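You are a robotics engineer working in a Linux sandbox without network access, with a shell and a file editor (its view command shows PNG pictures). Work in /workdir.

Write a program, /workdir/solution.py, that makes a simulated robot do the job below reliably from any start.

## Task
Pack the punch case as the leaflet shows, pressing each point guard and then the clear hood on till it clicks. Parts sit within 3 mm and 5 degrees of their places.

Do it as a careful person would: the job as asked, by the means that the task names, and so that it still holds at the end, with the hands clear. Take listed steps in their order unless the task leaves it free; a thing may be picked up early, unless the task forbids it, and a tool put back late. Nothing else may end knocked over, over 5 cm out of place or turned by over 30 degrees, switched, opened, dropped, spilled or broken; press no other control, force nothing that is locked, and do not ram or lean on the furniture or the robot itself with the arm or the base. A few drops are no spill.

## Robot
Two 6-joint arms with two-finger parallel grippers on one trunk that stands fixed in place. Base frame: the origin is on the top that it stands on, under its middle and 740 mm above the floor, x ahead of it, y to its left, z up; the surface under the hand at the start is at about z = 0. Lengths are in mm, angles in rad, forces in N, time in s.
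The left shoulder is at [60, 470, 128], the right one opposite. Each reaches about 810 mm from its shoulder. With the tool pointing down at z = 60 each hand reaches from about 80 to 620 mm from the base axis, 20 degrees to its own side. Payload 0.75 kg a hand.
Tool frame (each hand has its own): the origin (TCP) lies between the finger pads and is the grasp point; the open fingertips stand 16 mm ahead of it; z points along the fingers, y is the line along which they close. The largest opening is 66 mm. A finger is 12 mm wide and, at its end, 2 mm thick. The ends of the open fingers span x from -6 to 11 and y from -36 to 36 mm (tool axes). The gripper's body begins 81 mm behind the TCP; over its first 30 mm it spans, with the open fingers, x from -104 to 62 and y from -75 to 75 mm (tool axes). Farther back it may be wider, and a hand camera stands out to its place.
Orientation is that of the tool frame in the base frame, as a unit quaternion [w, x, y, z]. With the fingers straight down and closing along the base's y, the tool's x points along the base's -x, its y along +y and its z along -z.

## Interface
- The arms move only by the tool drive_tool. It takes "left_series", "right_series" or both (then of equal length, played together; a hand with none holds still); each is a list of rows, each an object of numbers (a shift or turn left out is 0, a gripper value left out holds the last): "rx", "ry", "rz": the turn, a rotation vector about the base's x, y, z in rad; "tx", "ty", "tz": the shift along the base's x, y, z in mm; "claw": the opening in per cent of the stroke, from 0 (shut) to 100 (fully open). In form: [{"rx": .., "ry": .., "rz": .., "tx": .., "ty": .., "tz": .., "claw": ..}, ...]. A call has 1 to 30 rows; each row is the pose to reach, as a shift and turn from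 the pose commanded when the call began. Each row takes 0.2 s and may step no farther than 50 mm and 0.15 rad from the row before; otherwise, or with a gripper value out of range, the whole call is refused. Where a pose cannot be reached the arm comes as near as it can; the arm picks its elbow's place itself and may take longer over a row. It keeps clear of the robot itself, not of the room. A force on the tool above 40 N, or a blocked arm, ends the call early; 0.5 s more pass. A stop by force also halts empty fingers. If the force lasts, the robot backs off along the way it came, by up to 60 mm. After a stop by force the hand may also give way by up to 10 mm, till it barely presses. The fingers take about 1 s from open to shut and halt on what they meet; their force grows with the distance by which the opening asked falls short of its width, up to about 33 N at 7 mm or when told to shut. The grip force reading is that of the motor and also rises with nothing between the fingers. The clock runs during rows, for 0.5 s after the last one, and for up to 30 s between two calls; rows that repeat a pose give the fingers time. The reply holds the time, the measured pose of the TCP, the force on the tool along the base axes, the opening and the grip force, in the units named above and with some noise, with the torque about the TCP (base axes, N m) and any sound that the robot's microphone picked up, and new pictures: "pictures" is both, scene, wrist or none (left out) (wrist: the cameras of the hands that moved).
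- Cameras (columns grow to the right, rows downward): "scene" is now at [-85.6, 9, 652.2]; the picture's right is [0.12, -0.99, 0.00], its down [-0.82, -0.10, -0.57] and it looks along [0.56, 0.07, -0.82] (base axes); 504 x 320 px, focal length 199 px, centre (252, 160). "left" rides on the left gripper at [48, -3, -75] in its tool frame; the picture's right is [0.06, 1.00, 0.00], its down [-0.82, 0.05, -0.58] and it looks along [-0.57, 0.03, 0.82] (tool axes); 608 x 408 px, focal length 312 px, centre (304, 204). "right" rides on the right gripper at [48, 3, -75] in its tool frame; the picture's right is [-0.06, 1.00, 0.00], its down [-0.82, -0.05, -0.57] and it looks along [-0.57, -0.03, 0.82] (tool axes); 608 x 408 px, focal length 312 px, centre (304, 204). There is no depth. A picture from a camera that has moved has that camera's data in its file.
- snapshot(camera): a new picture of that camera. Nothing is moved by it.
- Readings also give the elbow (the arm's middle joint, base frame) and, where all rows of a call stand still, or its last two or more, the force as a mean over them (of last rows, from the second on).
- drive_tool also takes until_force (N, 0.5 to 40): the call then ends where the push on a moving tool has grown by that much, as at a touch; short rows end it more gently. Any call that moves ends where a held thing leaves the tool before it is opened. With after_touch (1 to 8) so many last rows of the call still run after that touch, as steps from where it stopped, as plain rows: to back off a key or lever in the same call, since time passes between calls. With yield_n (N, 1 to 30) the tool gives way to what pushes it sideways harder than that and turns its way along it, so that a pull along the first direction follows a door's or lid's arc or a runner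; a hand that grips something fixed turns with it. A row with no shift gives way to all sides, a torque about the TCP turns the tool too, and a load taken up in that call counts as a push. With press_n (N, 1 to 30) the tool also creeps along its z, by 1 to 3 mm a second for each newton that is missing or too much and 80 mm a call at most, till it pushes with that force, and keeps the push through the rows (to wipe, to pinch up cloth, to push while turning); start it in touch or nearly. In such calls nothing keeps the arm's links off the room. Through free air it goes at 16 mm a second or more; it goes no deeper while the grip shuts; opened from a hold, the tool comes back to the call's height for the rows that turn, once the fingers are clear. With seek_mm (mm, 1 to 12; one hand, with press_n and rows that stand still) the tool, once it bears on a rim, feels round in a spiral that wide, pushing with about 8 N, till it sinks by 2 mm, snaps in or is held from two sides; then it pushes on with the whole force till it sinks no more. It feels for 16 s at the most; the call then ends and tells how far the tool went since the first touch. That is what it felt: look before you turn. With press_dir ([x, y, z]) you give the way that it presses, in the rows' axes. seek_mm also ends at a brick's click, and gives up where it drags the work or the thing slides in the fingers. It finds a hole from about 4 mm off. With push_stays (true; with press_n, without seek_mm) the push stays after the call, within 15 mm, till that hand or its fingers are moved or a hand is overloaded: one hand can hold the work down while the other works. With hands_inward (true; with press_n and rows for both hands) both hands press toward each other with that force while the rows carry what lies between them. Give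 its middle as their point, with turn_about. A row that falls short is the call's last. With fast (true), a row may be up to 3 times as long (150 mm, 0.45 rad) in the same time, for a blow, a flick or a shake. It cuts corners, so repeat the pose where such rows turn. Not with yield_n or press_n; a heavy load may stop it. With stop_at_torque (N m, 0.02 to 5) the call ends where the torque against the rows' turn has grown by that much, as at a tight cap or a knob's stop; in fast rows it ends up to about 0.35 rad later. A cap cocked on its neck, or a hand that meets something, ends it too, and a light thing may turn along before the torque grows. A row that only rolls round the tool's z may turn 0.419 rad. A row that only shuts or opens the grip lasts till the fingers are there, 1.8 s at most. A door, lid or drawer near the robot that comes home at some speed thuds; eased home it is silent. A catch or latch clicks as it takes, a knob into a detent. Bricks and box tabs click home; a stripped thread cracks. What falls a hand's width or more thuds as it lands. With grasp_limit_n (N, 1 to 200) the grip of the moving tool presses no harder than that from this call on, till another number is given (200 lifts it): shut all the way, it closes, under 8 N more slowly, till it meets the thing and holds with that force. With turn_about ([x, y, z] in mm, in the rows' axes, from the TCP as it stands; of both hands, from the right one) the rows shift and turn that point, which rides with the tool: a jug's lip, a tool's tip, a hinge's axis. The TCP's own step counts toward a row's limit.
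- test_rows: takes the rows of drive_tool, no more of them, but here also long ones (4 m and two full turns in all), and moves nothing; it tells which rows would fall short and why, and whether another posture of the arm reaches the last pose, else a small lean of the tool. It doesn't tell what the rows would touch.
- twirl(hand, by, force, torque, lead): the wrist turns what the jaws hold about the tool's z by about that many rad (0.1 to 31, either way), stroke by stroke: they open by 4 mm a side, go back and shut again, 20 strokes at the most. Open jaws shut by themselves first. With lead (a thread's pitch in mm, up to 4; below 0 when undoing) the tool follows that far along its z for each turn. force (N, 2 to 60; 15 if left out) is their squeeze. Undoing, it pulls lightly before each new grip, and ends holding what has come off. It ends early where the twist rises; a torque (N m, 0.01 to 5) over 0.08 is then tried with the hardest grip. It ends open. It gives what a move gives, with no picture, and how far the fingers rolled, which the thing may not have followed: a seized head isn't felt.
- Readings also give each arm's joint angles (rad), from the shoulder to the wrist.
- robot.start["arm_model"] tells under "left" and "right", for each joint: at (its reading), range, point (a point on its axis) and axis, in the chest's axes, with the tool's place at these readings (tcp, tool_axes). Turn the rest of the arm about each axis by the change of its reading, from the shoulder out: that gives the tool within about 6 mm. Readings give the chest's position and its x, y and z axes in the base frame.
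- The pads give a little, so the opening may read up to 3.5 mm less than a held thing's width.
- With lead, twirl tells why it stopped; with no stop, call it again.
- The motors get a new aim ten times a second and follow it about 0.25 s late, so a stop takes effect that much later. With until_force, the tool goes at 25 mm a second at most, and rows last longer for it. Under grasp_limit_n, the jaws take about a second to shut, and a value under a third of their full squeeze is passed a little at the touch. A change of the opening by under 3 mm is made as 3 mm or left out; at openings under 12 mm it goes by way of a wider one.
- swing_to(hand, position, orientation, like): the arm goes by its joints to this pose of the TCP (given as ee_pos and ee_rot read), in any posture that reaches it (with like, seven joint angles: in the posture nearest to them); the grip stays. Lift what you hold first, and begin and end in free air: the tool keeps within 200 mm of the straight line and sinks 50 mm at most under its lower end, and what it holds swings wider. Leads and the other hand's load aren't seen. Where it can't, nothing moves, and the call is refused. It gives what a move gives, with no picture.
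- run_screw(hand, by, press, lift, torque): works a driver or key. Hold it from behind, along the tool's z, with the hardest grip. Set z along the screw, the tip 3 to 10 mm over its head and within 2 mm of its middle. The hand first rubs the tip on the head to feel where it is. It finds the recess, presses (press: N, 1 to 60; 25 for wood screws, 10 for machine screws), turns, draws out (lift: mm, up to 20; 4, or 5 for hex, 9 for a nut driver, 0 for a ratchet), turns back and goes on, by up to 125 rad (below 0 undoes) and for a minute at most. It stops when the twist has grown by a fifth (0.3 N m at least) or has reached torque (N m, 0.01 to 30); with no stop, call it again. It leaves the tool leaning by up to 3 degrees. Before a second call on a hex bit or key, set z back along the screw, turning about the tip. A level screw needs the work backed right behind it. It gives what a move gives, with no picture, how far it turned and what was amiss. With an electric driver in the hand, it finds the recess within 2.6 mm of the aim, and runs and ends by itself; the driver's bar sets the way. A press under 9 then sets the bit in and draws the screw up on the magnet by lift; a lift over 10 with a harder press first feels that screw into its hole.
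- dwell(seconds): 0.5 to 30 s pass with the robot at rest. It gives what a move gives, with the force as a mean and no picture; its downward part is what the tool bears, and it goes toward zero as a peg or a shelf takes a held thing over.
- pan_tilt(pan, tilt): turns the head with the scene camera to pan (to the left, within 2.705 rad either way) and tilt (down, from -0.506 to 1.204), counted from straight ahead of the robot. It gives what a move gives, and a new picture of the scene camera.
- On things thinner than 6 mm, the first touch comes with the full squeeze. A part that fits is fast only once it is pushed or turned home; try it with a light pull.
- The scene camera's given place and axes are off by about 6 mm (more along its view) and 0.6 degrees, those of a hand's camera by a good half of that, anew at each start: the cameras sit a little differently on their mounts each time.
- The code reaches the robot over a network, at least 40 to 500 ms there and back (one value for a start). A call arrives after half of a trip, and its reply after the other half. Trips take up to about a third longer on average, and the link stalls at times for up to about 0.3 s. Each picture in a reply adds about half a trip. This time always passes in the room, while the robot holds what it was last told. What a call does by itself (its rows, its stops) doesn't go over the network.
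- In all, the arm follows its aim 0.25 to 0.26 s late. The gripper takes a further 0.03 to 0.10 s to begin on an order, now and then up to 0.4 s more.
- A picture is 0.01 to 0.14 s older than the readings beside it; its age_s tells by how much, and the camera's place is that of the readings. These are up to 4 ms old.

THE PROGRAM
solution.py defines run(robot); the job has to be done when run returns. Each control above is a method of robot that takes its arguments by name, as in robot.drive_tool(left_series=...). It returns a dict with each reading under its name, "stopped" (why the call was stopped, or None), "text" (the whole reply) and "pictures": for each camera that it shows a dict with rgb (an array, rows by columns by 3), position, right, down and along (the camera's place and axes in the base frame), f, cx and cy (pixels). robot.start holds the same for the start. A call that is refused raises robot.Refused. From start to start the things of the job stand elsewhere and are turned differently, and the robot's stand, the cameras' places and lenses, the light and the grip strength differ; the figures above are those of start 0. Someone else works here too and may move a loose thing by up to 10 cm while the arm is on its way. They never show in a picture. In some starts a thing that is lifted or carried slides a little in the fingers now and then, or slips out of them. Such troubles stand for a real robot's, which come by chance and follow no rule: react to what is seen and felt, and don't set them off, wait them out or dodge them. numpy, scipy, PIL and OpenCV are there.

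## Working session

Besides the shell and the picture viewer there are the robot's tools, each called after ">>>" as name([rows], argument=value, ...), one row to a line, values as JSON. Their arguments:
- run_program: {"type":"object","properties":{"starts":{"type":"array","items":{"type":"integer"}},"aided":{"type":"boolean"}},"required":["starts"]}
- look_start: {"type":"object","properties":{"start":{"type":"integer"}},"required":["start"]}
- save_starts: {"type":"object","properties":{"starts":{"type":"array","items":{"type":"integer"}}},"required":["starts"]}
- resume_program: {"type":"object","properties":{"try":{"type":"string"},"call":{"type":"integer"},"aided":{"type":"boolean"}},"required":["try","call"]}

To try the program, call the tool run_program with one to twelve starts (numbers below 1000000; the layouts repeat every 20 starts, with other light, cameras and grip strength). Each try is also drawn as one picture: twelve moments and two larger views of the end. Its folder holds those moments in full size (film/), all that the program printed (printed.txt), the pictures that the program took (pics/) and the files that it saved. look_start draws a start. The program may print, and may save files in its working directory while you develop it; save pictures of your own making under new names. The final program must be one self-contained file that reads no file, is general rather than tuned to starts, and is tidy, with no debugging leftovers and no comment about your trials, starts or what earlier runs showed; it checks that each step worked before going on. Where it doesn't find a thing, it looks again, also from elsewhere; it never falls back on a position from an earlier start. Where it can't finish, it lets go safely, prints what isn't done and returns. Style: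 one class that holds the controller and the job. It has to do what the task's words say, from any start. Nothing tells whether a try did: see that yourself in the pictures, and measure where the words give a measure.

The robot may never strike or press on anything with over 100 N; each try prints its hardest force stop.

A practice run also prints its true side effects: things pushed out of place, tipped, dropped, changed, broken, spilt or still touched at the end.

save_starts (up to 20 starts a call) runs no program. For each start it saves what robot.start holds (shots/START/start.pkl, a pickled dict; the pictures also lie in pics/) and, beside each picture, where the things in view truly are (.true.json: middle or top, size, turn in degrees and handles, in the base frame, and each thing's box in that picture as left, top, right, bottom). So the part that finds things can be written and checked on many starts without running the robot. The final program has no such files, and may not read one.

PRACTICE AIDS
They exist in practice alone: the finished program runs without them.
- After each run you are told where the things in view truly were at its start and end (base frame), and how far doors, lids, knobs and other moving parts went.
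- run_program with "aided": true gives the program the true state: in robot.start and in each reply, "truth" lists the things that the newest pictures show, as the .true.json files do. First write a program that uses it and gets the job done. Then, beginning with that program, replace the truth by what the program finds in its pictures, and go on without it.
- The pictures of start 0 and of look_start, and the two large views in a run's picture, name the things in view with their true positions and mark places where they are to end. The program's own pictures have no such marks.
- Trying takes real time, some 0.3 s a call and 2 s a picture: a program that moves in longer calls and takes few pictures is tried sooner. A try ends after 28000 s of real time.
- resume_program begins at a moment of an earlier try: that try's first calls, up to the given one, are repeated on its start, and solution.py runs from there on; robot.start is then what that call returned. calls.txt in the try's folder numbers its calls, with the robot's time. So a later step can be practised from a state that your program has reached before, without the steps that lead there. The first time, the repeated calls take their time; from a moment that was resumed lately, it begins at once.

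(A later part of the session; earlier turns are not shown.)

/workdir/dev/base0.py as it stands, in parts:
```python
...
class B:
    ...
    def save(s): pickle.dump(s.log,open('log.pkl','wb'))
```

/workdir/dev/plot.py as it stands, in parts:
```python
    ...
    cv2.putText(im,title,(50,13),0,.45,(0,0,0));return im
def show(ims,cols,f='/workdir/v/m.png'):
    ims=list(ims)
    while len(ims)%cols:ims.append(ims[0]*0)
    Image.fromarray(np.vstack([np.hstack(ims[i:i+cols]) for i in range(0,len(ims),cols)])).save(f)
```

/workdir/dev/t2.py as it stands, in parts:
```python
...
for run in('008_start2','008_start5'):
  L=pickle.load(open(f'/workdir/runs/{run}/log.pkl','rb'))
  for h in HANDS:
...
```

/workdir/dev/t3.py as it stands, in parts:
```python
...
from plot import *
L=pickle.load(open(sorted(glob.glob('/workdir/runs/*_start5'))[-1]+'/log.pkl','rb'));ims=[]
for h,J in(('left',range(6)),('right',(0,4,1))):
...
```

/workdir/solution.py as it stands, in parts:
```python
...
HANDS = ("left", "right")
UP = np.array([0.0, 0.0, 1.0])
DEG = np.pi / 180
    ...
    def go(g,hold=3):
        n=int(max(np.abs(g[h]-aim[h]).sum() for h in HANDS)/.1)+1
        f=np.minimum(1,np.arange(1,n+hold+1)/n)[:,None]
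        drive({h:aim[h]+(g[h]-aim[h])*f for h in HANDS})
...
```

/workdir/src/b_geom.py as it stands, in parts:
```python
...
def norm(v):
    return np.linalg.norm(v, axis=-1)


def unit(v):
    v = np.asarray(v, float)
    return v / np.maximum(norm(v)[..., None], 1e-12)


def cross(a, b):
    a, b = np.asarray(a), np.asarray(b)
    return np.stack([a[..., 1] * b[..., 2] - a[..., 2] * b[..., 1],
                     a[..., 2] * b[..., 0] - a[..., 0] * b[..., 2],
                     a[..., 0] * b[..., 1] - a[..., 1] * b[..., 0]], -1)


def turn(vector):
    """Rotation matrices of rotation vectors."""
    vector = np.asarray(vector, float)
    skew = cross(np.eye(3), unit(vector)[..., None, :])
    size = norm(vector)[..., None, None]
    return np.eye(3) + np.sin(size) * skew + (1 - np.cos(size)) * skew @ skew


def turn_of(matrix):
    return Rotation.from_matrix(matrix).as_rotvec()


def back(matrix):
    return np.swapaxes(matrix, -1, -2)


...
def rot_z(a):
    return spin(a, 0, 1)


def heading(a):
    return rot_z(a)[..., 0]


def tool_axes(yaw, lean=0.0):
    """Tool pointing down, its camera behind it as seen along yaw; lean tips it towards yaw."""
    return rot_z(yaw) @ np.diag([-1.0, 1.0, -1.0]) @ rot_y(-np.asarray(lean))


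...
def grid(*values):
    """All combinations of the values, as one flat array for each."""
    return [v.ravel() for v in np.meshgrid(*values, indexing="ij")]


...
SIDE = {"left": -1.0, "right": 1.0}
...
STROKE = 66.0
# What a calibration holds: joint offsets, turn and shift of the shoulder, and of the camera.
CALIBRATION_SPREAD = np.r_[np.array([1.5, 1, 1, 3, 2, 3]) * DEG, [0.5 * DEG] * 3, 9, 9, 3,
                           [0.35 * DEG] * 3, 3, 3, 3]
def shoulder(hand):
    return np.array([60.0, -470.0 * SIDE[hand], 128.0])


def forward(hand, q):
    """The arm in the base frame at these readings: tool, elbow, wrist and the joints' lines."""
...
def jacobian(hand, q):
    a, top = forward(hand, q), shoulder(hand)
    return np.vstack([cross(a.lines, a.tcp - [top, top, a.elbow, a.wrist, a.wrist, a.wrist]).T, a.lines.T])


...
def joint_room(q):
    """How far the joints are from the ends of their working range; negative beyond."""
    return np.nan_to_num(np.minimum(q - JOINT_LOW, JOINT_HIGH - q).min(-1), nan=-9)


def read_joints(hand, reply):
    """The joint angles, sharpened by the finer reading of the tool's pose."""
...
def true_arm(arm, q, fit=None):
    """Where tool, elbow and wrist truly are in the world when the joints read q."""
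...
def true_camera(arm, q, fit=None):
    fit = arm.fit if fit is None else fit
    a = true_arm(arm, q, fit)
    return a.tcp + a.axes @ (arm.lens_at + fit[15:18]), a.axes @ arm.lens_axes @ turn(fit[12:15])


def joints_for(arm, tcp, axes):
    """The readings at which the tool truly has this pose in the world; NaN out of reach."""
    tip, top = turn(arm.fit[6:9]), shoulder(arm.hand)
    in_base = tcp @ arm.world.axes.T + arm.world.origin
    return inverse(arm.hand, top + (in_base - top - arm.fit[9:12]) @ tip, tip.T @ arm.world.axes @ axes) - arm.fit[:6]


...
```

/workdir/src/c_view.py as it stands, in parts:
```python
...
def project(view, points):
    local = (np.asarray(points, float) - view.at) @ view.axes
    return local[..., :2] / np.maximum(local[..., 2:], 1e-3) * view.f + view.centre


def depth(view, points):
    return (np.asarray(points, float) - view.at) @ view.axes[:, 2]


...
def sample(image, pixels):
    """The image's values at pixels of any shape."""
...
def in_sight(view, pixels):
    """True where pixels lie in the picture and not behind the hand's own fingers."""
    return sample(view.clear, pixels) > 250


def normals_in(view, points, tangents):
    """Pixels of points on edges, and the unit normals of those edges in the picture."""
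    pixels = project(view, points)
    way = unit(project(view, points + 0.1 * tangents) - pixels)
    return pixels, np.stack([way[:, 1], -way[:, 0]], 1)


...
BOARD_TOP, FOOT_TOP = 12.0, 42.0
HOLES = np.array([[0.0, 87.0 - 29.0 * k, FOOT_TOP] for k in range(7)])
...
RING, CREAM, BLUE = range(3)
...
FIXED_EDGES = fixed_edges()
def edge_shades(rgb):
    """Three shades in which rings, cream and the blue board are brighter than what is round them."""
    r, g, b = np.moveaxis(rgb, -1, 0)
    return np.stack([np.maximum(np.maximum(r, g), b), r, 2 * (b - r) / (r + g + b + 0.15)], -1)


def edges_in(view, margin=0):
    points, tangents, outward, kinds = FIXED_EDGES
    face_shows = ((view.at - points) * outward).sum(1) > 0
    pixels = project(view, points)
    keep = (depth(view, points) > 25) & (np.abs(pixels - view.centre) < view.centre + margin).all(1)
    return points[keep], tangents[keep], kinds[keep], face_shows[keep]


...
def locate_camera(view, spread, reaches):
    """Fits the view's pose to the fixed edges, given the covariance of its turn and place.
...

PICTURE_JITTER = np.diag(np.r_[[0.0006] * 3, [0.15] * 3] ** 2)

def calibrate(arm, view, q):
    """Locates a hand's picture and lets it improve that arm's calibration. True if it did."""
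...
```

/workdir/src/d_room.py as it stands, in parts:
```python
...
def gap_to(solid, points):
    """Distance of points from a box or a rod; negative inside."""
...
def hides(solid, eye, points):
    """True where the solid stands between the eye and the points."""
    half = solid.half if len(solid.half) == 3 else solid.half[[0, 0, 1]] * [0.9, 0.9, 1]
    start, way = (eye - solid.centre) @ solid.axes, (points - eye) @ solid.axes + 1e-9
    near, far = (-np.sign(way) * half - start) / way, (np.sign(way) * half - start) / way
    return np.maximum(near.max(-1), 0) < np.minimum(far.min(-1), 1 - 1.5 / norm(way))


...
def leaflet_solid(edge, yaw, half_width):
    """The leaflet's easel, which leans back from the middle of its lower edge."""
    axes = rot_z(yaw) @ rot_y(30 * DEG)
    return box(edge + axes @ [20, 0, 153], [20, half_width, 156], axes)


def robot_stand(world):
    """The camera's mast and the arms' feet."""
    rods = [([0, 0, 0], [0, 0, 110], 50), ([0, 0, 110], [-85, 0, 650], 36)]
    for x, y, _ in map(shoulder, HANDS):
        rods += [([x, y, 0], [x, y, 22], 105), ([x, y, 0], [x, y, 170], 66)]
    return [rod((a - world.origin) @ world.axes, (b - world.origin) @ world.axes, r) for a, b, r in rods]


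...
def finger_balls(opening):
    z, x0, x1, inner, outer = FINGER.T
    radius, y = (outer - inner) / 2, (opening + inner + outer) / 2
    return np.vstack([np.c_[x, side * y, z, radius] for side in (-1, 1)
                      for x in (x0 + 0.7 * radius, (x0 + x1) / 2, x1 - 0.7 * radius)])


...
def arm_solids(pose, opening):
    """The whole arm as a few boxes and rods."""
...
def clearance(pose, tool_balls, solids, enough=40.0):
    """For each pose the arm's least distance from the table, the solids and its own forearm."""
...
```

```bash
cd /workdir && python3 - <<'E'
s=open('src/b_geom.py').read()
s=s.replace("[0.5 * DEG] * 3, 9, 9, 3,","[0.5 * DEG] * 3, 14, 14, 3,")
s=s.rstrip()+'''


# How far a moving joint trails its aim, the least step it can make, and how its landing scatters.
FRICTION = np.array([2.3, 13.5, 7.0, 2.2, 3.2, 2.5]) * 1e-3
LEAST_STEP = np.array([4.5, 0.0, 0.0, 4.5, 4.5, 4.5]) * 1e-3
SCATTER = np.array([1.5, 0.7, 0.7, 1.5, 1.5, 2.0]) * 1e-3
STIFFNESS = np.array([43, 265, 227, 10.4, 37, 10.4]) * 1e3
# How far each joint gives under the weight of the bracket, the hand, the forearm and the upper arm.
GIVE = np.array([[0, 0, 0, 0], [0, 1.5, 13, 20], [0, 1.5, 5, 0],
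                 [-1, 8, 0, 0], [-1, 6.5, 0, 0], [-8, 0, 0, 0]]) * 1e-3


def droop(hand, q):
    """How far the aims must lie from the joints to carry the links."""
    a = forward(hand, q)
    levers = np.stack([a.axes[..., 0], a.axes[..., 2], unit(a.wrist - a.elbow), unit(a.elbow - shoulder(hand))], -2)
    return (a.lines @ back(cross(levers, UP)) * GIVE).sum(-1)


def paced(hand, start, end, step=38.0):
    """Rows on the straight line between two sets of joint angles, easing in and out."""
    share = np.linspace(0, 1, 25)
    a = forward(hand, start + (end - start) * share[:, None])
    rows = np.maximum(norm(np.diff(a.tcp, axis=0)) / step, norm(turn_of(a.axes[1:] @ back(a.axes[:-1]))) / 0.095)
    rows = np.r_[0, np.cumsum(np.maximum(rows, np.abs(end - start).max() / 24 / 0.12) + 1e-9)]
    count = int(np.ceil(rows[-1])) + 3
    speed = np.minimum(np.minimum(np.arange(count) + 1, count - np.arange(count)), 4)
    return start + (end - start) * np.interp(np.cumsum(speed) / speed.sum() * rows[-1], rows, share)[:, None]


def best_nudge(slope, miss, scatter):
    """The joint steps that are likely to leave the least of a miss, moving only the joints worth it."""
    best = (np.inf, None)
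    for code in range(1, 64):
        free, steps = (code >> np.arange(6)) & 1 > 0, np.zeros(6)
        cost = (norm(slope.T * scatter[:, None])[free] ** 2).sum()
        for _ in range(2):
            some = slope[:, free]
            steps[free] = np.linalg.solve(some.T @ some + 100 * np.eye(free.sum()),
                                          some.T @ (miss - slope[:, ~free] @ steps[~free]))
            short = free & (np.abs(steps) < LEAST_STEP)
            steps[short] = np.copysign(LEAST_STEP, steps)[short]
            free = free & ~short
        best = min(best, (cost + norm(miss - slope @ steps) ** 2, steps), key=lambda pair: pair[0])
    return best[1]

'''
open('src/b_geom.py','w').write(s)
s=open('src/c_view.py').read()
s=s.replace('''def normals_in(''','''def visible(view, points, blockers=()):
    """True where the picture shows these points, as far as the robot and the blockers go."""
    seen = in_sight(view, project(view, points)) & (depth(view, points) > 20)
    for solid in (*view.blockers, *blockers):
        seen &= ~hides(solid, view.at, points)
    return seen


def new_view(picture):
    rgb = cv2.GaussianBlur(picture["rgb"].astype(np.float32) / 255, (0, 0), 0.7)
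    clear = np.pad(np.full(np.subtract(rgb.shape[:2], 2), 255, np.uint8), 1)
    return Bag(rgb=rgb, clear=clear, blockers=[], f=picture["f"], at=np.array(picture["position"], float),
               centre=np.array([picture["cx"], picture["cy"]]) - 0.5,
               axes=Rotation.from_matrix(np.c_[picture["right"], picture["down"], picture["along"]]).as_matrix())


def finger_mask(arm, opening):
    """The part of a hand's picture that its own fingers leave clear."""
    lens = Bag(at=arm.lens_at + arm.fit[15:18], axes=arm.lens_axes @ turn(arm.fit[12:15]),
               f=arm.lens.f, centre=arm.lens.centre)
    fingers = np.zeros_like(arm.lens.clear)
    for side in (-1, 1):
        corners = np.array([[(x, side * (opening / 2 + y), z) for x in (x0, x1) for y in (inner, outer)]
                            for z, x0, x1, inner, outer in FINGER])
        for pair in zip(corners, corners[1:]):
            cv2.fillConvexPoly(fingers, cv2.convexHull(np.int32(project(lens, np.vstack(pair)))), 255)
    size = 2 * int(4 + 6 * np.sqrt(arm.spread.diagonal()[15:].max())) + 1
    return arm.lens.clear & ~cv2.dilate(fingers, cv2.getStructuringElement(cv2.MORPH_ELLIPSE, (size, size)))


def normals_in(''')
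s=s.replace('''    return points[keep], tangents[keep], kinds[keep], face_shows[keep]''','''    for solid in view.blockers:
        keep &= ~hides(solid, view.at, points)
    return points[keep], tangents[keep], kinds[keep], face_shows[keep]''')
s=s.replace('''PICTURE_JITTER = ''','''def locate_world(view):
    """The world frame in the base frame, from a picture of the scene camera; None if not found."""
    x, y = np.arange(-160, 700, 4.0), np.arange(-600, 600, 4.0)
    points = np.stack(grid(x, y, [BOARD_TOP]), -1).reshape(len(x), len(y), 3)
    blue = np.clip(edge_shades(sample(view.rgb, project(view, points)))[..., BLUE] / 0.2, -1, 1)
    u, v = np.arange(-240, 241, 4.0), np.arange(-360, 361, 4.0)
    around = np.stack(grid(u, v, [BOARD_TOP + 2]), -1).reshape(len(u), len(v), 3)
    best = (0.25, None, None)
    for yaw in np.arange(-30, 31, 1.5) * DEG:
        local = around @ rot_z(yaw)
        outside = gap_to(BOARD, local - 3 * UP)
        covered = np.minimum(gap_to(RACK, local), gap_to(BLOCK, local)) < 2
        pattern = np.where((outside < 0) & ~covered, 1.0, -1.0) * ((np.abs(outside) < 30) | covered)
        pattern[(gap_to(BOARD, local * [1, 1, 0] + 6 * UP) < 0) & (pattern == 0)] = 0.3
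        match = cv2.matchTemplate(blue, pattern.astype(np.float32), cv2.TM_CCORR) / np.abs(pattern).sum()
        i, j = np.unravel_index(match.argmax(), match.shape)
        best = max(best, (match[i, j], np.array([x[i] - u[0], y[j] - v[0], 0]), yaw), key=lambda row: row[0])
    _, origin, yaw = best
    if origin is None:
        return None
    seen = Bag(**{**vars(view), "at": (view.at - origin) @ rot_z(yaw), "axes": rot_z(-yaw) @ view.axes})
    spread = np.diag(np.r_[0.6 * DEG, 0.6 * DEG, 2 * DEG, 15, 15, 8] ** 2)
    agree, sought = locate_camera(seen, spread, (5, 4, 3, 2, 1.5))[2:]
    if agree < 60:
        return None
    to_base = view.axes @ seen.axes.T
    origin = view.at - to_base @ seen.at
    return Bag(origin=origin * [1, 1, 0], axes=rot_z(np.arctan2(to_base[1, 0], to_base[0, 0])))


PICTURE_JITTER = ''')
open('src/c_view.py','w').write(s)
E
cat > src/m_motion.py <<'E'

# ---------------------------------------------------------------- the controller and the job

PARKED = np.array([0.5, -0.83, 2.0, 0.0, 1.9, 0.0])


class Stuck(Exception):
    """The step in hand cannot go on as planned."""


class Packer:
    """Drives both arms, keeps track of what lies where, and packs the case."""

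    def __init__(self, robot):
        self.robot = robot
        self.random = np.random.default_rng(0)
        self.world = Bag(origin=np.zeros(3), axes=np.eye(3))
        self.arms = [self.new_arm(hand) for hand in HANDS]
        self.leaflet = leaflet_solid(np.array([165.0, 0, 0]), 0.0, 320)
        self.parts, self.hood, self.views, self.clicks = [], None, [], 0

    def new_arm(self, hand):
        start = self.robot.start
        q, lens = read_joints(hand, start), new_view(start["pictures"][hand])
        a = forward(hand, q)
        return Bag(hand=hand, world=self.world, q=q, aim=q, aim_known=False, sag=np.zeros(6), way=np.zeros(6),
                   friction=FRICTION.copy(), opening=start[hand + "_opening"], held=None,
                   lens=lens, lens_at=(lens.at - a.tcp) @ a.axes, lens_axes=a.axes.T @ lens.axes,
                   fit=np.zeros(18), spread=np.diag(CALIBRATION_SPREAD ** 2), sights=[])

    def other(self, arm):
        return self.arms[arm is self.arms[0]]

    # ------------------------------------------------------------ moving

    def note(self, reply):
        """Takes in the readings of a reply."""
        for arm in self.arms:
            arm.q, arm.opening = read_joints(arm.hand, reply), reply[arm.hand + "_opening"]
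        self.reply = reply

    def drive(self, aims, opening=None, pictures=None):
        """Plays rows of joint aims, given as (arm, rows) pairs. False if the call was stopped."""
        done, count = 0, len(aims[0][1])
        while done < count:
            series, size = {}, 30
            for arm, rows in aims:
                now, then = forward(arm.hand, arm.aim), forward(arm.hand, rows[done:done + 30])
                series[arm.hand] = np.c_[then.tcp - now.tcp, turn_of(then.axes @ now.axes.T)]
                size = min(size, np.r_[norm(series[arm.hand][:, 3:]) > 2.0, True].argmax())
            options = {"pictures": pictures} if pictures and done + size == count else {}
            claw = {} if opening is None else {"claw": float(np.clip(100 * opening / STROKE, 0, 100))}
            for hand, rows in series.items():
                options[hand + "_series"] = [dict(zip(("tx", "ty", "tz", "rx", "ry", "rz"), row), **claw)
                                             for row in rows[:size].tolist()]
            self.note(self.robot.drive_tool(**options))
            done += size
            for arm, rows in aims:
                arm.aim = arm.q if self.reply["stopped"] else rows[done - 1]
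                arm.aim_known &= not self.reply["stopped"]
            if self.reply["stopped"]:
                return False
        return True

    def leads(self, arm, path):
        """Aims that lead each joint along the path against its friction, then let it rest."""
        steps, way = np.diff(np.vstack([arm.q, path]), axis=0), np.zeros((len(path) + 1, 6))
        for i, step in enumerate(steps):
            way[i + 1] = np.where(np.abs(step) > 2e-5, np.sign(step), way[i])
        path = np.vstack([arm.q, path, [path[-1]] * 3])
        lead = np.vstack([way[1], way[1:], way[-1], way[-1], np.zeros(6)]) * arm.friction
        return path + droop(arm.hand, path) + arm.sag + lead, way[-1]

    def follow(self, arm, path, free=True, **options):
        """Takes the joints along a path. In free air the miss at its end teaches the next move."""
        path = np.atleast_2d(path)
        (aims, way), far = self.leads(arm, path), np.abs(path[-1] - arm.q).max() > 0.15
        if not self.drive([(arm, aims)], **options):
            raise Stuck(self.reply["stopped"])
        if free:
            miss = np.clip(path[-1] - arm.q, -0.02, 0.02)
            arm.sag = np.clip(arm.sag + (0.8 if far else 0.6) * miss, -0.04, 0.04)
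            turned = (way * arm.way < 0) & (not far)
            arm.friction = np.clip(arm.friction + 0.2 * miss * way * turned, 0.6 * FRICTION, 1.6 * FRICTION)
        arm.way = np.where(way != 0, way, arm.way)

    def grip(self, arm, opening, **options):
        """Moves the fingers alone."""
        if not self.drive([(arm, np.array([arm.aim] * 3))], opening, **options):
            raise Stuck(self.reply["stopped"])

    def straight(self, arm, tcp, axes, step=6.0, start=None):
        """Joint rows that take the tool on a straight line."""
        now = true_arm(arm, arm.q if start is None else start)
        twist = turn_of(axes @ now.axes.T)
        count = int(max(norm(tcp - now.tcp) / step, norm(twist) / (0.01 * step))) + 1
        share = np.arange(1, count + 1)[:, None] / count
        return joints_for(arm, now.tcp + (tcp - now.tcp) * share, turn(twist * share) @ now.axes)

    def slide(self, arm, tcp, axes, step=6.0, **options):
        path = self.straight(arm, tcp, axes, step)
        if joint_room(path).min() < -0.08 or np.abs(np.diff(np.vstack([arm.q, path]), axis=0)).max() > 0.3:
            raise Stuck("out of reach")
        self.follow(arm, path, **options)

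    def settle(self, arm, tcp, axes, point=np.zeros(3), level=0.5, height=1.0, tilt=1.2 * DEG, tries=8):
        """Nudges a point that rides with the tool to where it would be in this pose of the tool."""
        weight = 1 / np.array([level, level, height, tilt, tilt, tilt])
        for attempt in range(tries + 1):
            now = true_arm(arm, arm.q)
            lever = now.axes @ point
            miss = np.r_[tcp + axes @ point - now.tcp - lever, turn_of(axes @ now.axes.T)] * weight
            worst = max(norm(miss[:2]), abs(miss[2]), norm(miss[3:]))
            if worst < 1 + 0.08 * attempt or attempt == tries:
                return worst
            shift, twist = np.split(jacobian(arm.hand, arm.q + arm.fit[:6]).T, 2, axis=1)
            shift, twist = shift @ self.world.axes, twist @ self.world.axes
            slope = np.c_[shift + cross(twist, lever), twist].T * weight[:, None]
            goal = arm.q + best_nudge(slope, miss, SCATTER)
            count = int(np.abs(goal - arm.q).max() / 0.02) + 1
            self.follow(arm, np.linspace(arm.q, goal, count + 1)[1:])

    # ------------------------------------------------------------ keeping clear

    def solids(self, arm, without=()):
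        """All that this arm has to keep clear of."""
        other = self.other(arm)
        solids = FIXTURES + robot_stand(self.world) + [self.leaflet] + arm_solids(true_arm(other, other.q), other.opening)
        for thing in self.parts + [self.hood]:
            if thing and thing is not arm.held and not any(thing is skipped for skipped in without):
                solids = solids + solids_of(thing)
        return solids

    def balls(self, arm, opening=None):
        """The balls that cover the hand and what it holds."""
        balls = [finger_balls(arm.opening if opening is None else opening), GRIPPER]
        return np.vstack(balls + ([held_balls(arm.held)] if arm.held else []))

    def room(self, arm, q, balls=None, solids=None):
        """The arm's clearance at each of these joint angles; far below zero where it can't go."""
        q = np.atleast_2d(q)
        least, able = np.full(len(q), -99.0), joint_room(q) > -0.08
        if able.any():
            least[able] = clearance(true_arm(arm, q[able]), self.balls(arm) if balls is None else balls,
                                    self.solids(arm) if solids is None else solids)
        return least

    def route(self, arm, goal, margin, opening=None):
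        """Corners of a path in joint space that keeps the margin, except close to its ends."""
        balls, solids = self.balls(arm, max(arm.opening, opening or 0)), self.solids(arm)
        ends = np.array([arm.q, goal])
        tips, end_room = true_arm(arm, ends).tcp, self.room(arm, ends, balls, solids)

        def raised(q, height):
            return q - np.eye(6)[1] * height / max(norm((forward(arm.hand, q).tcp - shoulder(arm.hand))[:2]), 250)

        def tucked(q):
            return np.r_[q[0], -0.5, 1.6, 0.5 * q[3], 1.5, q[5]]

        def shortfall(corners):
            path = np.vstack([np.linspace(a, b, int(np.abs(b - a).max() / 0.05) + 3)
                              for a, b in zip([arm.q] + corners, corners)])
            away = norm(true_arm(arm, path).tcp[:, None] - tips)
            need = np.minimum(margin, (np.minimum(end_room, margin) - 1.5 + 0.25 * away).min(1))
            return (need - self.room(arm, path, balls, solids)).max()

        vias = [[]] + [[raised(q, height) for q in some] for height in (45, 100, 170)
                       for some in ([arm.q], [goal], [arm.q, goal])]
        for height in (0, 60):
            vias += [[raised(arm.q, height), *some, raised(goal, height)]
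                     for some in ([tucked((arm.q + goal) / 2)], [tucked(arm.q), tucked(goal)])]
        vias += [[raised(arm.q, 50), tucked((arm.q + goal) / 2) + self.random.normal(0, 0.4, 6), raised(goal, 50)]
                 for _ in range(25)]
        best = (0.5 * margin, None)
        for via in vias:
            best = min(best, (shortfall(via + [goal]), via + [goal]), key=lambda pair: pair[0])
            if best[0] <= 0:
                break
        return best[1]

    def travel(self, arm, goal, margin=16.0, opening=None, pictures=None):
        """Goes to the joint angles round everything, sending the other arm home if it is in the way."""
        corners, other = self.route(arm, goal, margin, opening), self.other(arm)
        if corners is None and np.abs(other.q - PARKED).max() > 0.2 and goal is not PARKED:
            self.travel(other, PARKED)
            corners = self.route(arm, goal, margin, opening)
        if corners is None:
            raise Stuck("no way there")
        path = np.vstack([paced(arm.hand, a, b) for a, b in zip([arm.q] + corners, corners)])
        self.follow(arm, path, opening=opening, pictures=pictures if arm.aim_known else None)
        if not arm.aim_known:
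            self.renew_aim(arm)
            self.follow(arm, goal, pictures=pictures)

    def renew_aim(self, arm):
        """Gives the arm an absolute aim, from which the rows of later calls count."""
        a = forward(arm.hand, arm.aim)
        x, y, z, w = Rotation.from_matrix(a.axes).as_quat().tolist()
        try:
            self.note(self.robot.swing_to(hand=arm.hand, position=a.tcp.tolist(), orientation=[w, x, y, z],
                                          like=np.insert(arm.aim, 2, 0).tolist()))
            arm.aim_known, arm.sag = not self.reply["stopped"], np.zeros(6)
        except self.robot.Refused:
            pass

    def park(self, arm):
        if np.abs(arm.q - PARKED).max() > 0.1:
            self.travel(arm, PARKED)

E
cat > src/n_look.py <<'E'
    # ------------------------------------------------------------ looking

    def find_world(self):
        """Parks both arms and finds the board with the scene camera."""
        for arm in self.arms:
            self.follow(arm, paced(arm.hand, arm.q, PARKED), opening=STROKE)
            self.renew_aim(arm)
        for pan, tilt in ((0, 1.05), (0.25, 0.9), (-0.25, 0.9), (0, 1.2)):
            world = locate_world(new_view(self.robot.pan_tilt(pan=pan, tilt=tilt)["pictures"]["scene"]))
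            if world:
                self.world.origin, self.world.axes = world.origin, world.axes
                return
        raise Stuck("the board is not to be seen")

    def view_from(self, arm):
        """The hand's picture in the last reply, located in the world."""
        view, other = new_view(self.reply["pictures"][arm.hand]), self.other(arm)
        view.arm, view.q, view.opening = arm, arm.q, arm.opening
        view.clear = finger_mask(arm, arm.opening)
        view.blockers = robot_stand(self.world) + arm_solids(true_arm(other, other.q), other.opening)
        view.located = calibrate(arm, view, arm.q)
        return view

    def picture(self, arm):
        self.grip(arm, None, pictures="wrist")
        return self.view_from(arm)

    def lookouts(self, arm, targets, distances, yaws, leans):
        """Joint angles and camera poses from which the hand's camera faces the targets."""
        axes = tool_axes(yaws, leans)
        at = targets - distances[:, None] * (axes @ [-0.4, 0, 0.92])
        q = joints_for(arm, at - axes @ arm.lens_at, axes)
        able = joint_room(q) > 0.05
        return q[able], at[able], axes[able] @ arm.lens_axes

    def survey(self, arm, count):
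        """Takes pictures of the arm's side of the table, each from where it adds the most."""
        cells = np.stack(grid(np.arange(-280, 200, 30.0), np.arange(-440, 441, 30.0), [15.0]), -1)
        worth = np.where(gap_to(BOARD, cells) < 90, 1.0, 0.4) * (cells[:, 1] * SIDE[arm.hand] < 60)
        pick = self.random.uniform
        targets = np.c_[pick(-170, 130, 900), -SIDE[arm.hand] * pick(-20, 330, 900), np.full(900, 15)]
        q, at, axes = self.lookouts(arm, targets, pick(250, 330, 900), pick(-np.pi, np.pi, 900), pick(-0.9, 0.45, 900))
        roomy = self.room(arm, q) > 38
        q, at, axes = q[roomy], at[roomy], axes[roomy]
        clear = finger_mask(arm, STROKE)
        lenses = [Bag(**{**vars(arm.lens), "at": a, "axes": b, "clear": clear}) for a, b in zip(at, axes)]

        def shown(view):
            return visible(view, cells) * np.clip((330 / norm(cells - view.at)) ** 3, 0, 1)

        shows = np.array([shown(lens) for lens in lenses])
        anchored = np.array([visible(lens, HOLES).sum() >= 5 and visible(lens, FIXED_EDGES[0]).sum() > 300 for lens in lenses])
        for _ in range(count):
            score = shows @ (worth * 0.45 ** sum((shown(view) for view in self.views), np.zeros(len(cells))))
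            for view in self.views:
                score *= np.clip(norm(turn_of(axes @ view.axes.T)) / 0.9, 0.1 if view.arm is arm else 1, 1)
            score *= np.where(anchored | (len(arm.sights) >= 5), 1, 0.01) / (1 + 0.08 * np.abs(q - arm.q).max(1))
            self.travel(arm, q[score.argmax()], 30, STROKE, "wrist")
            self.views.append(self.view_from(arm))
        for view in self.views[-count:]:
            view.at, view.axes = true_camera(arm, view.q)
            view.clear = finger_mask(arm, view.opening)

E
cat > src/e_parts.py <<'E'

def solids_of(thing):
    return []
E
cat > dev/harness.py <<'E'

# ---- development harness
import pickle, time, traceback, builtins
np.set_printoptions(precision=2, suppress=True, linewidth=170)
class Tap:
    def __init__(s, robot):
        s._r = robot; s.start = robot.start; s.Refused = robot.Refused; s.log = [('start', {}, robot.start)]; s.n = 0
    def __getattr__(s, name):
        def call(**k):
            t = time.time(); r = getattr(s._r, name)(**k); s.n += 1
            e = {a: b for a, b in r.items() if a != 'pictures'}; e['_dt'] = time.time() - t
            if name == 'pan_tilt': e['pictures'] = r['pictures']
            s.log.append((name, {}, e))
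            if r.get('stopped'): say('STOPPED', r['stopped'])
            for a in r:
                if 'sound' in a or 'hear' in a: say('SOUND', a, r[a])
            return r
        return call
LOG = open('trace.txt', 'w'); TAP = [None]
def say(*a):
    builtins.print(TAP[0].n if TAP[0] else 0, *a, file=LOG, flush=True)
def slim(v):
    d = dict(vars(v)); d.pop('rgb', None); d.pop('clear', None); d.pop('shades', None); d['hand'] = d.pop('arm').hand; return Bag(**d)
class Dev(Packer):
    def __init__(s, robot):
        TAP[0] = Tap(robot); s.shots = []; s.marks = []
        super().__init__(TAP[0])
    def view_from(s, arm):
        v = super().view_from(arm); v.raw = s.reply['pictures'][arm.hand]['rgb']; v.n = s.robot.n
        v.fit = arm.fit.copy(); v.truth = s.reply.get('truth'); s.shots.append(v)
        at, ax = true_camera(arm, arm.q)
        say('view', len(s.shots) - 1, arm.hand, v.located, v.agreement, 'off %.2f deg' % np.degrees(norm(turn_of(v.axes @ ax.T))), v.at - at)
        return v
    def dump(s):
        arms = [Bag(**{k: x for k, x in vars(a).items() if k not in ('sights',)}) for a in s.arms]
        pickle.dump(Bag(log=s.robot.log, shots=[slim(v) for v in s.shots], arms=arms, world=s.world, marks=s.marks), open('log.pkl', 'wb'))
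def run(robot):
    p = Dev(robot); t = time.time(); c = time.process_time()
    try: experiment(p)
    except Exception: say(traceback.format_exc()); builtins.print(traceback.format_exc()[-400:])
    finally: p.dump(); say('real %.0f cpu %.0f' % (time.time() - t, time.process_time() - c))
E
cat > dev/x_survey.py <<'E'
def experiment(p):
    p.find_world(); say(p.world.origin, np.degrees(turn_of(p.world.axes)))
    for arm in p.arms:
        p.survey(arm, 9); say(arm.fit / np.r_[[DEG]*9,1,1,1,[DEG]*3,1,1,1]); p.park(arm)
E
cat > build.sh <<'E'
#!/bin/bash
# build.sh [experiment]: with an experiment, the development harness is added
cd /workdir
if [ -n "$1" ]; then cat src/[a-y]_*.py dev/harness.py dev/$1.py > solution.py; else cat src/*.py > solution.py; fi
python3 -m py_compile solution.py && wc -l solution.py
E
chmod +x build.sh; ./build.sh x_survey
cat > dev/off.py <<'E'
import sys,glob,pickle,time
import numpy as np
from PIL import Image
np.set_printoptions(precision=2,suppress=True,linewidth=170)
for f in sorted(glob.glob('/workdir/src/[a-l]_*.py')): exec(compile(open(f).read(),f,'exec'))
exec(compile(''.join(open(f).read() for f in sorted(glob.glob('/workdir/src/[m-y]_*.py'))),'cls','exec'))
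def load(run):
    d=sorted(glob.glob(f'/workdir/runs/{run}'))[-1];R=pickle.load(open(d+'/log.pkl','rb'));R.dir=d
    for v in R.shots:
        v.arm=R.arms[HANDS.index(v.hand)];v.rgb=cv2.GaussianBlur(v.raw.astype(np.float32)/255,(0,0),.7);v.clear=finger_mask(v.arm,v.opening)
    return R
E
cat > dev/t4.py <<'E'
from off import *
import json
for n in range(20):
    s=pickle.load(open(f'/workdir/shots/{n}/start.pkl','rb'));t=time.time()
    w=locate_world(new_view(s['pictures']['scene']));print(n,w and (w.origin,np.degrees(turn_of(w.axes))[2].round(1)),'%.1f'%(time.time()-t))
E
cd dev; python3 t4.py; grep -A1 -e '---' ../truth.txt | grep foot | cut -c25-50 | tr '\n' ' '
```

```text
935 solution.py
0 (array([295.33,   9.48,  -0.  ]), np.float64(-0.3)) 0.4
1 (array([191.06,  22.57,   0.  ]), np.float64(-0.2)) 0.4
2 (array([284.26,  11.22,   0.  ]), np.float64(-0.1)) 0.4
3 (array([291.02,  67.78,   0.  ]), np.float64(-0.3)) 0.4
4 (array([198.06,  12.73,   0.  ]), np.float64(-0.6)) 0.4
5 (array([293.25,   3.92,  -0.  ]), np.float64(-0.9)) 0.5
6 (array([188.92, -40.7 ,   0.  ]), np.float64(-0.7)) 0.4
7 (array([277.66,  15.92,   0.  ]), np.float64(-0.2)) 0.4
8 (array([286.45,   8.59,   0.  ]), np.float64(-0.3)) 0.4
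9 (array([188.21,   9.7 ,  -0.  ]), np.float64(0.1)) 0.4
10 (array([281.88, -43.85,  -0.  ]), np.float64(-0.5)) 0.4
11 (array([293.67,   8.96,  -0.  ]), np.float64(-0.2)) 0.5
12 (array([188.12, -33.69,   0.  ]), np.float64(-0.4)) 0.4
13 (array([179.26,  13.13,  -0.  ]), np.float64(0.1)) 0.5
14 (array([286.55,   5.77,   0.  ]), np.float64(0.1)) 0.5
15 (array([331.95,  -7.53,   0.  ]), np.float64(-1.0)) 0.4
16 (array([292.05, -39.29,  -0.  ]), np.float64(0.4)) 0.4
17 (array([289.94, -36.97,  -0.  ]), np.float64(-0.1)) 0.4
18 (array([284.95,  11.01,   0.  ]), np.float64(0.4)) 0.4
19 (array([336.1 , -39.49,  -0.  ]), np.float64(-0.3)) 0.4
  [290.0, 10.0, 27.0] [220   [190.0, 10.0, 27.0] [220   [290.0, 10.0, 27.0] [220   [290.0, 60.0, 27.0] [220   [190.0, 10.0, 27.0] [220   [290.0, 10.0, 27.0] [220   [190.0, -40.0, 27.0] [22   [290.0, 10.0, 27.0] [220   [290.0, 10.0, 27.0] [220   [190.0, 10.0, 27.0] [220   [290.0, -40.0, 27.0] [22   [290.0, 10.0, 27.0] [220   [190.0, -40.0, 27.0] [22   [190.0, 10.0, 27.0] [220   [290.0, 10.0, 27.0] [220   [340.0, 10.0, 27.0] [220   [290.0, -40.0, 27.0] [22   [290.0, -40.0, 27.0] [22   [290.0, 10.0, 27.0] [220   [340.0, -40.0, 27.0] [22 
```

>>> run_program(starts=[1,15,9])

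```text
start 1: the program ran to its end; ended at 154 s after 33 calls; force stops 0; side effects: none; picture: runs/010_start1/film.png
truly, at the start (base frame, mm): small order punch middle [164.0, 167.0, 48.0], turned -90.0 degrees; small order punch middle [216.0, 215.0, 48.0], turned -90.0 degrees; medium order punch middle [164.0, 263.0, 48.0], turned -90.0 degrees; medium order punch middle [216.0, 167.0, 48.0], turned -90.0 degrees; large order punch middle [338.0, 183.0, 47.0], turned -39.0 degrees; large order punch middle [231.0, 292.0, 47.0], turned -93.0 degrees; silica gel canister middle [335.0, -147.0, 36.0], turned -65.0 degrees; red point guard middle [129.0, 138.0, 19.0], turned 15.0 degrees; red point guard middle [93.0, -342.0, 7.0], turned -101.0 degrees; yellow point guard middle [99.0, -210.0, 20.0], turned 152.0 degrees; yellow point guard middle [217.0, -164.0, 20.0], turned 17.0 degrees; green point guard middle [249.0, -272.0, 24.0], turned 18.0 degrees; green point guard middle [286.0, -125.0, 24.0], turned 107.0 degrees; clear case hood middle [295.0, 10.0, 53.0], turned -90.0 degrees; punch case leaflet middle [468.0, -7.0, 133.0], turned -90.0 degrees; case foot middle [190.0, 10.0, 27.0], turned -90.0 degrees
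truly, at the end (base frame, mm): small order punch middle [164.0, 167.0, 48.0], turned -90.0 degrees; small order punch middle [216.0, 215.0, 48.0], turned -90.0 degrees; medium order punch middle [164.0, 263.0, 48.0], turned -90.0 degrees; medium order punch middle [216.0, 167.0, 48.0], turned -90.0 degrees; large order punch middle [338.0, 183.0, 47.0], turned -39.0 degrees; large order punch middle [231.0, 292.0, 47.0], turned -93.0 degrees; silica gel canister middle [335.0, -147.0, 36.0], turned -65.0 degrees; red point guard middle [129.0, 138.0, 19.0], turned 15.0 degrees; red point guard middle [93.0, -342.0, 7.0], turned -101.0 degrees; yellow point guard middle [99.0, -210.0, 20.0], turned 152.0 degrees; yellow point guard middle [217.0, -164.0, 20.0], turned 17.0 degrees; green point guard middle [249.0, -272.0, 24.0], turned 18.0 degrees; green point guard middle [286.0, -125.0, 24.0], turned 107.0 degrees; clear case hood middle [295.0, 10.0, 53.0], turned -90.0 degrees; cloth middle [126.0, -670.0, 21.0], its own corners [[36.0, -755.0, 10.0], [36.0, -649.0, 7.0], [204.0, -665.0, 1.0], [138.0, -773.0, 6.0]], 23% lying open

start 15: the program ran to its end; ended at 141 s after 31 calls; force stops 0; side effects: none; picture: runs/010_start15/film.png
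truly, at the start (base frame, mm): small order punch middle [314.0, 167.0, 48.0], turned -90.0 degrees; small order punch middle [366.0, 215.0, 48.0], turned -90.0 degrees; medium order punch middle [314.0, 263.0, 48.0], turned -90.0 degrees; medium order punch middle [366.0, 167.0, 48.0], turned -90.0 degrees; large order punch middle [314.0, 215.0, 48.0], turned -90.0 degrees; large order punch middle [402.0, 250.0, 47.0], turned 21.0 degrees; silica gel canister middle [501.0, -199.0, 24.0], turned -68.0 degrees; red point guard middle [289.0, 72.0, 19.0], turned 115.0 degrees; red point guard middle [233.0, -276.0, 19.0], turned 107.0 degrees; yellow point guard middle [266.0, 34.0, 20.0], turned 132.0 degrees; yellow point guard middle [461.0, -208.0, 20.0], turned 134.0 degrees; green point guard middle [406.0, -321.0, 12.0], turned 147.0 degrees; green point guard middle [391.0, -172.0, 24.0], turned -172.0 degrees; clear case hood middle [462.0, -49.0, 38.0], turned 80.0 degrees; case foot middle [340.0, 10.0, 27.0], turned -90.0 degrees; punch case board middle [360.0, 10.0, 11.0], turned -90.0 degrees
truly, at the end (base frame, mm): small order punch middle [314.0, 167.0, 48.0], turned -90.0 degrees; small order punch middle [366.0, 215.0, 48.0], turned -90.0 degrees; medium order punch middle [314.0, 263.0, 48.0], turned -90.0 degrees; medium order punch middle [366.0, 167.0, 48.0], turned -90.0 degrees; large order punch middle [314.0, 215.0, 48.0], turned -90.0 degrees; large order punch middle [402.0, 250.0, 47.0], turned 21.0 degrees; silica gel canister middle [501.0, -199.0, 24.0], turned -68.0 degrees; red point guard middle [289.0, 72.0, 19.0], turned 115.0 degrees; red point guard middle [233.0, -276.0, 19.0], turned 107.0 degrees; yellow point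 guard middle [266.0, 34.0, 20.0], turned 132.0 degrees; yellow point guard middle [461.0, -208.0, 20.0], turned 134.0 degrees; green point guard middle [406.0, -321.0, 12.0], turned 147.0 degrees; green point guard middle [391.0, -172.0, 24.0], turned -172.0 degrees; clear case hood middle [462.0, -49.0, 38.0], turned 80.0 degrees; cloth middle [276.0, -670.0, 21.0], its own corners [[186.0, -755.0, 10.0], [186.0, -649.0, 7.0], [354.0, -665.0, 1.0], [288.0, -773.0, 6.0]], 23% lying open

start 9: the program ran to its end; ended at 152 s after 34 calls; force stops 0; side effects: none; picture: runs/010_start9/film.png
truly, at the start (base frame, mm): small order punch middle [164.0, 167.0, 48.0], turned -90.0 degrees; small order punch middle [216.0, 215.0, 48.0], turned -90.0 degrees; medium order punch middle [164.0, 263.0, 48.0], turned -90.0 degrees; medium order punch middle [216.0, 167.0, 48.0], turned -90.0 degrees; large order punch middle [164.0, 215.0, 48.0], turned -90.0 degrees; large order punch middle [223.0, 292.0, 47.0], turned 135.0 degrees; silica gel canister middle [192.0, -202.0, 36.0], turned -122.0 degrees; red point guard middle [108.0, -155.0, 19.0], turned 75.0 degrees; red point guard middle [84.0, 38.0, 19.0], turned 85.0 degrees; yellow point guard middle [136.0, -19.0, 20.0], turned 7.0 degrees; yellow point guard middle [370.0, -125.0, 13.0], turned 23.0 degrees; green point guard middle [158.0, -148.0, 24.0], turned -15.0 degrees; green point guard middle [254.0, -125.0, 24.0], turned 70.0 degrees; clear case hood middle [279.0, 88.0, 38.0], turned -92.0 degrees; punch case leaflet middle [475.0, 10.0, 133.0], turned -90.0 degrees; case foot middle [190.0, 10.0, 27.0], turned -90.0 degrees
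truly, at the end (base frame, mm): small order punch middle [164.0, 167.0, 48.0], turned -90.0 degrees; small order punch middle [216.0, 215.0, 48.0], turned -90.0 degrees; medium order punch middle [164.0, 263.0, 48.0], turned -90.0 degrees; medium order punch middle [216.0, 167.0, 48.0], turned -90.0 degrees; large order punch middle [164.0, 215.0, 48.0], turned -90.0 degrees; large order punch middle [223.0, 292.0, 47.0], turned 135.0 degrees; silica gel canister middle [192.0, -202.0, 36.0], turned -122.0 degrees; red point guard middle [108.0, -155.0, 19.0], turned 75.0 degrees; red point guard middle [84.0, 38.0, 19.0], turned 85.0 degrees; yellow point guard middle [136.0, -19.0, 20.0], turned 7.0 degrees; yellow point guard middle [370.0, -125.0, 13.0], turned 23.0 degrees; green point guard middle [158.0, -148.0, 24.0], turned -15.0 degrees; green point guard middle [254.0, -125.0, 24.0], turned 70.0 degrees; clear case hood middle [279.0, 88.0, 38.0], turned -92.0 degrees; cloth middle [126.0, -670.0, 21.0], its own corners [[36.0, -755.0, 10.0], [36.0, -649.0, 7.0], [204.0, -665.0, 1.0], [138.0, -773.0, 6.0]], 23% lying open
```

```bash
cd /workdir; for d in $(ls -d runs/* | tail -3); do echo $d; cat $d/trace.txt; done
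```

```text
runs/010_start1
5 [188.95  22.74  -0.  ] [ 0.    0.   -0.19]
6 view 0 left True (204, 209) off 0.02 deg [ 0.01 -0.1   0.04]
8 view 1 left True (263, 276) off 0.03 deg [-0.09 -0.15  0.09]
9 view 2 left True (351, 361) off 0.01 deg [-0.   -0.01  0.01]
11 view 3 left True (252, 261) off 0.01 deg [-0.01 -0.   -0.  ]
12 view 4 left True (233, 393) off 0.00 deg [-0.   -0.02  0.01]
14 view 5 left True (234, 240) off 0.01 deg [-0.02  0.03 -0.  ]
15 view 6 left True (55, 69) off 0.01 deg [-0.01 -0.02  0.01]
17 view 7 left True (199, 222) off 0.03 deg [ 0.1  -0.08  0.  ]
18 view 8 left True (99, 148) off 0.01 deg [-0.01  0.    0.  ]
18 [ 0.4  -0.13  0.67 -0.45  0.01  1.18  0.1  -0.1  -0.05  4.22 13.22  1.09  0.16 -0.19 -0.14  1.78 -1.28 -5.71]
21 view 9 right False (165, 319) off 0.00 deg [0. 0. 0.]
22 view 10 right True (275, 370) off 0.03 deg [ 0.13  0.12 -0.32]
23 view 11 right True (281, 325) off 0.24 deg [0.64 1.11 0.8 ]
24 view 12 right True (309, 317) off 0.00 deg [-0.01 -0.01  0.01]
25 view 13 right True (225, 348) off 0.72 deg [-1.5  -2.17 -0.82]
27 view 14 right True (342, 363) off 0.02 deg [-0.05 -0.05  0.03]
28 view 15 right False (24, 27) off 0.00 deg [0. 0. 0.]
29 view 16 right True (115, 117) off 0.01 deg [ 0.04 -0.01  0.02]
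31 view 17 right True (41, 42) off 0.01 deg [-0.   -0.01 -0.01]
31 [-0.19 -0.01 -0.12 -0.11 -1.24  0.19  0.05  0.09 -0.02 -7.66 14.1  -0.63  0.09  0.1   0.08  1.49 -0.2  -0.08]
33 real 53 cpu 5
runs/010_start15
5 [332.61  -7.16   0.  ] [ 0.    0.   -0.96]
6 view 0 left True (242, 243) off 0.01 deg [0.03 0.02 0.01]
7 view 1 left True (334, 346) off 0.02 deg [ 0.1   0.07 -0.05]
8 view 2 left True (311, 328) off 0.00 deg [ 0.01 -0.01  0.03]
9 view 3 left True (261, 342) off 0.01 deg [-0.02 -0.02  0.  ]
11 view 4 left True (268, 291) off 0.00 deg [ 0.    0.01 -0.  ]
12 view 5 left True (106, 113) off 0.03 deg [-0.04 -0.05  0.06]
13 view 6 left True (58, 77) off 0.02 deg [0.   0.04 0.03]
15 view 7 left True (205, 214) off 0.01 deg [ 0.02 -0.01 -0.01]
16 view 8 left True (133, 136) off 0.02 deg [ 0.03 -0.01  0.02]
16 [  0.2   -0.39   0.15   1.93   1.25   0.07  -0.06   0.31   0.     5.2  -11.85   0.3   -0.03  -0.1   -0.07   0.4   -0.03   0.01]
19 view 9 right True (134, 235) off 0.47 deg [-0.62  0.67  3.7 ]
20 view 10 right True (209, 374) off 0.00 deg [ 0.01 -0.    0.  ]
21 view 11 right True (306, 312) off 0.03 deg [-0.08 -0.09 -0.09]
22 view 12 right True (157, 259) off 0.01 deg [-0.   -0.06 -0.  ]
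24 view 13 right True (248, 256) off 0.02 deg [-0.04 -0.01 -0.04]
25 view 14 right True (42, 44) off 0.02 deg [ 0.02  0.05 -0.06]
26 view 15 right True (40, 50) off 0.01 deg [-0.02 -0.02 -0.01]
28 view 16 right False (24, 30) off 0.00 deg [0. 0. 0.]
29 view 17 right True (269, 293) off 0.02 deg [0.02 0.01 0.12]
29 [ 0.39  0.04  0.15 -4.29  1.46 -0.59 -0.22 -0.    0.07 -9.28 -9.07 -0.13  0.23 -0.1  -0.09 -1.93  0.23  4.32]
31 real 48 cpu 5
runs/010_start9
5 [188.04  10.33  -0.  ] [0.   0.   0.05]
6 view 0 left True (238, 245) off 0.02 deg [-0.08 -0.02 -0.03]
7 view 1 left True (195, 202) off 0.00 deg [0.   0.   0.01]
8 view 2 left True (266, 287) off 0.01 deg [-0.02 -0.01  0.02]
9 view 3 left True (341, 363) off 0.00 deg [-0.    0.   -0.01]
12 view 4 left True (261, 271) off 0.02 deg [ 0.01 -0.01 -0.01]
13 view 5 left True (66, 69) off 0.03 deg [-0.05  0.   -0.01]
14 view 6 left True (183, 195) off 0.04 deg [ 0.07  0.07 -0.02]
15 view 7 left True (55, 62) off 0.02 deg [-0.07  0.    0.04]
16 view 8 left True (41, 57) off 0.03 deg [ 0.04  0.01 -0.05]
16 [ 1.17  0.17  0.2  -4.29  0.71  0.67  0.28 -0.32 -0.13  1.4  -4.19 -0.29 -0.03  0.1   0.05 -0.69  0.66 -1.18]
19 view 9 right True (270, 309) off 0.00 deg [-0.    0.02  0.01]
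21 view 10 right False (195, 402) off 0.00 deg [0. 0. 0.]
22 view 11 right False (146, 305) off 0.00 deg [0. 0. 0.]
23 view 12 right True (302, 321) off 0.16 deg [-0.63  0.2  -0.12]
26 view 13 right True (299, 317) off 0.07 deg [ 0.1  -0.24 -0.01]
27 view 14 right False (131, 338) off 0.00 deg [0. 0. 0.]
28 view 15 right True (328, 354) off 0.01 deg [ 0.02 -0.04 -0.01]
30 view 16 right True (325, 367) off 0.02 deg [-0.02 -0.06 -0.04]
32 view 17 right True (28, 28) off 0.00 deg [-0.  0.  0.]
32 [ 0.29  0.19  0.05 -0.55  0.06 -0.4   0.18  0.1   0.04 -0.21  0.56 -0.58  0.04 -0.09 -0.16 -5.29  3.53  6.52]
34 real 53 cpu 5
```

```bash
cd /workdir/dev; cat > ov.py <<'E'
from off import *
def draw(im,v,P,col=(255,0,255),closed=False,s=1,o=(0,0)):
    P=np.asarray(P,float)
    if closed:P=np.vstack([P,P[:1]])
    for a,b in zip(P[:-1],P[1:]):
        Q=a+(b-a)*np.linspace(0,1,3)[:,None]
        if (depth(v,Q)<10).any():continue
        px=(project(v,Q)-o+.5)*s-.5
        if np.abs(px).max()<1e4:cv2.polylines(im,[np.rint(px*16).astype(np.int32)],False,col,1,cv2.LINE_AA,4)
def dots(im,px,col=(255,0,255),s=1,o=(0,0),r=1):
    for p in (np.asarray(px).reshape(-1,2)-o+.5)*s-.5:
        if np.abs(p).max()<1e4:cv2.circle(im,tuple(np.rint(p*16).astype(int).tolist()),int(r*16),col,-1,cv2.LINE_AA,4)
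def circ(c,r,n=24):return np.array(c)+r*heading(np.arange(n+1)*2*np.pi/n)
def mont(ims,cols,f='/workdir/v/m.png'):
    ims=list(ims)
    while len(ims)%cols:ims.append(ims[0]*0)
    Image.fromarray(np.vstack([np.hstack(ims[i:i+cols]) for i in range(0,len(ims),cols)])).save(f)
def crop(v,p,half=40,s=3):
    c=np.rint(project(v,p)).astype(int);o=c-half
    im=np.pad(v.raw,((half*3,half*3),(half*3,half*3),(0,0)))
    o=np.clip(o,-3*half,np.array([608,408])+half)
    im=im[o[1]+3*half:o[1]+5*half,o[0]+3*half:o[0]+5*half]
    return cv2.resize(im,None,fx=s,fy=s,interpolation=cv2.INTER_CUBIC),o
def label(im,t):
    im=np.ascontiguousarray(im);cv2.putText(im,str(t),(3,13),0,.45,(0,0,0),3);cv2.putText(im,str(t),(3,13),0,.45,(255,255,255),1);return im
E
cat > t5.py <<'E'
from ov import *
ims=[]
for run,I in(('010_start9',(10,11,14)),('010_start1',(9,13,4)),('010_start15',(9,10,12))):
    R=load(run)
    for i in I:
        v=R.shots[i];v.at,v.axes=true_camera(v.arm,v.q);im=v.raw.copy()
        P,T,K,Fs=edges_in(v);dots(im,project(v,P[~Fs]));
        im[cv2.Canny(v.clear,50,100)>0]=(0,255,255)
        ims.append(label(im[::-1,::-1],(run,i)))
mont(ims,3)
E
python3 t5.py
```

```text
(no output)
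```

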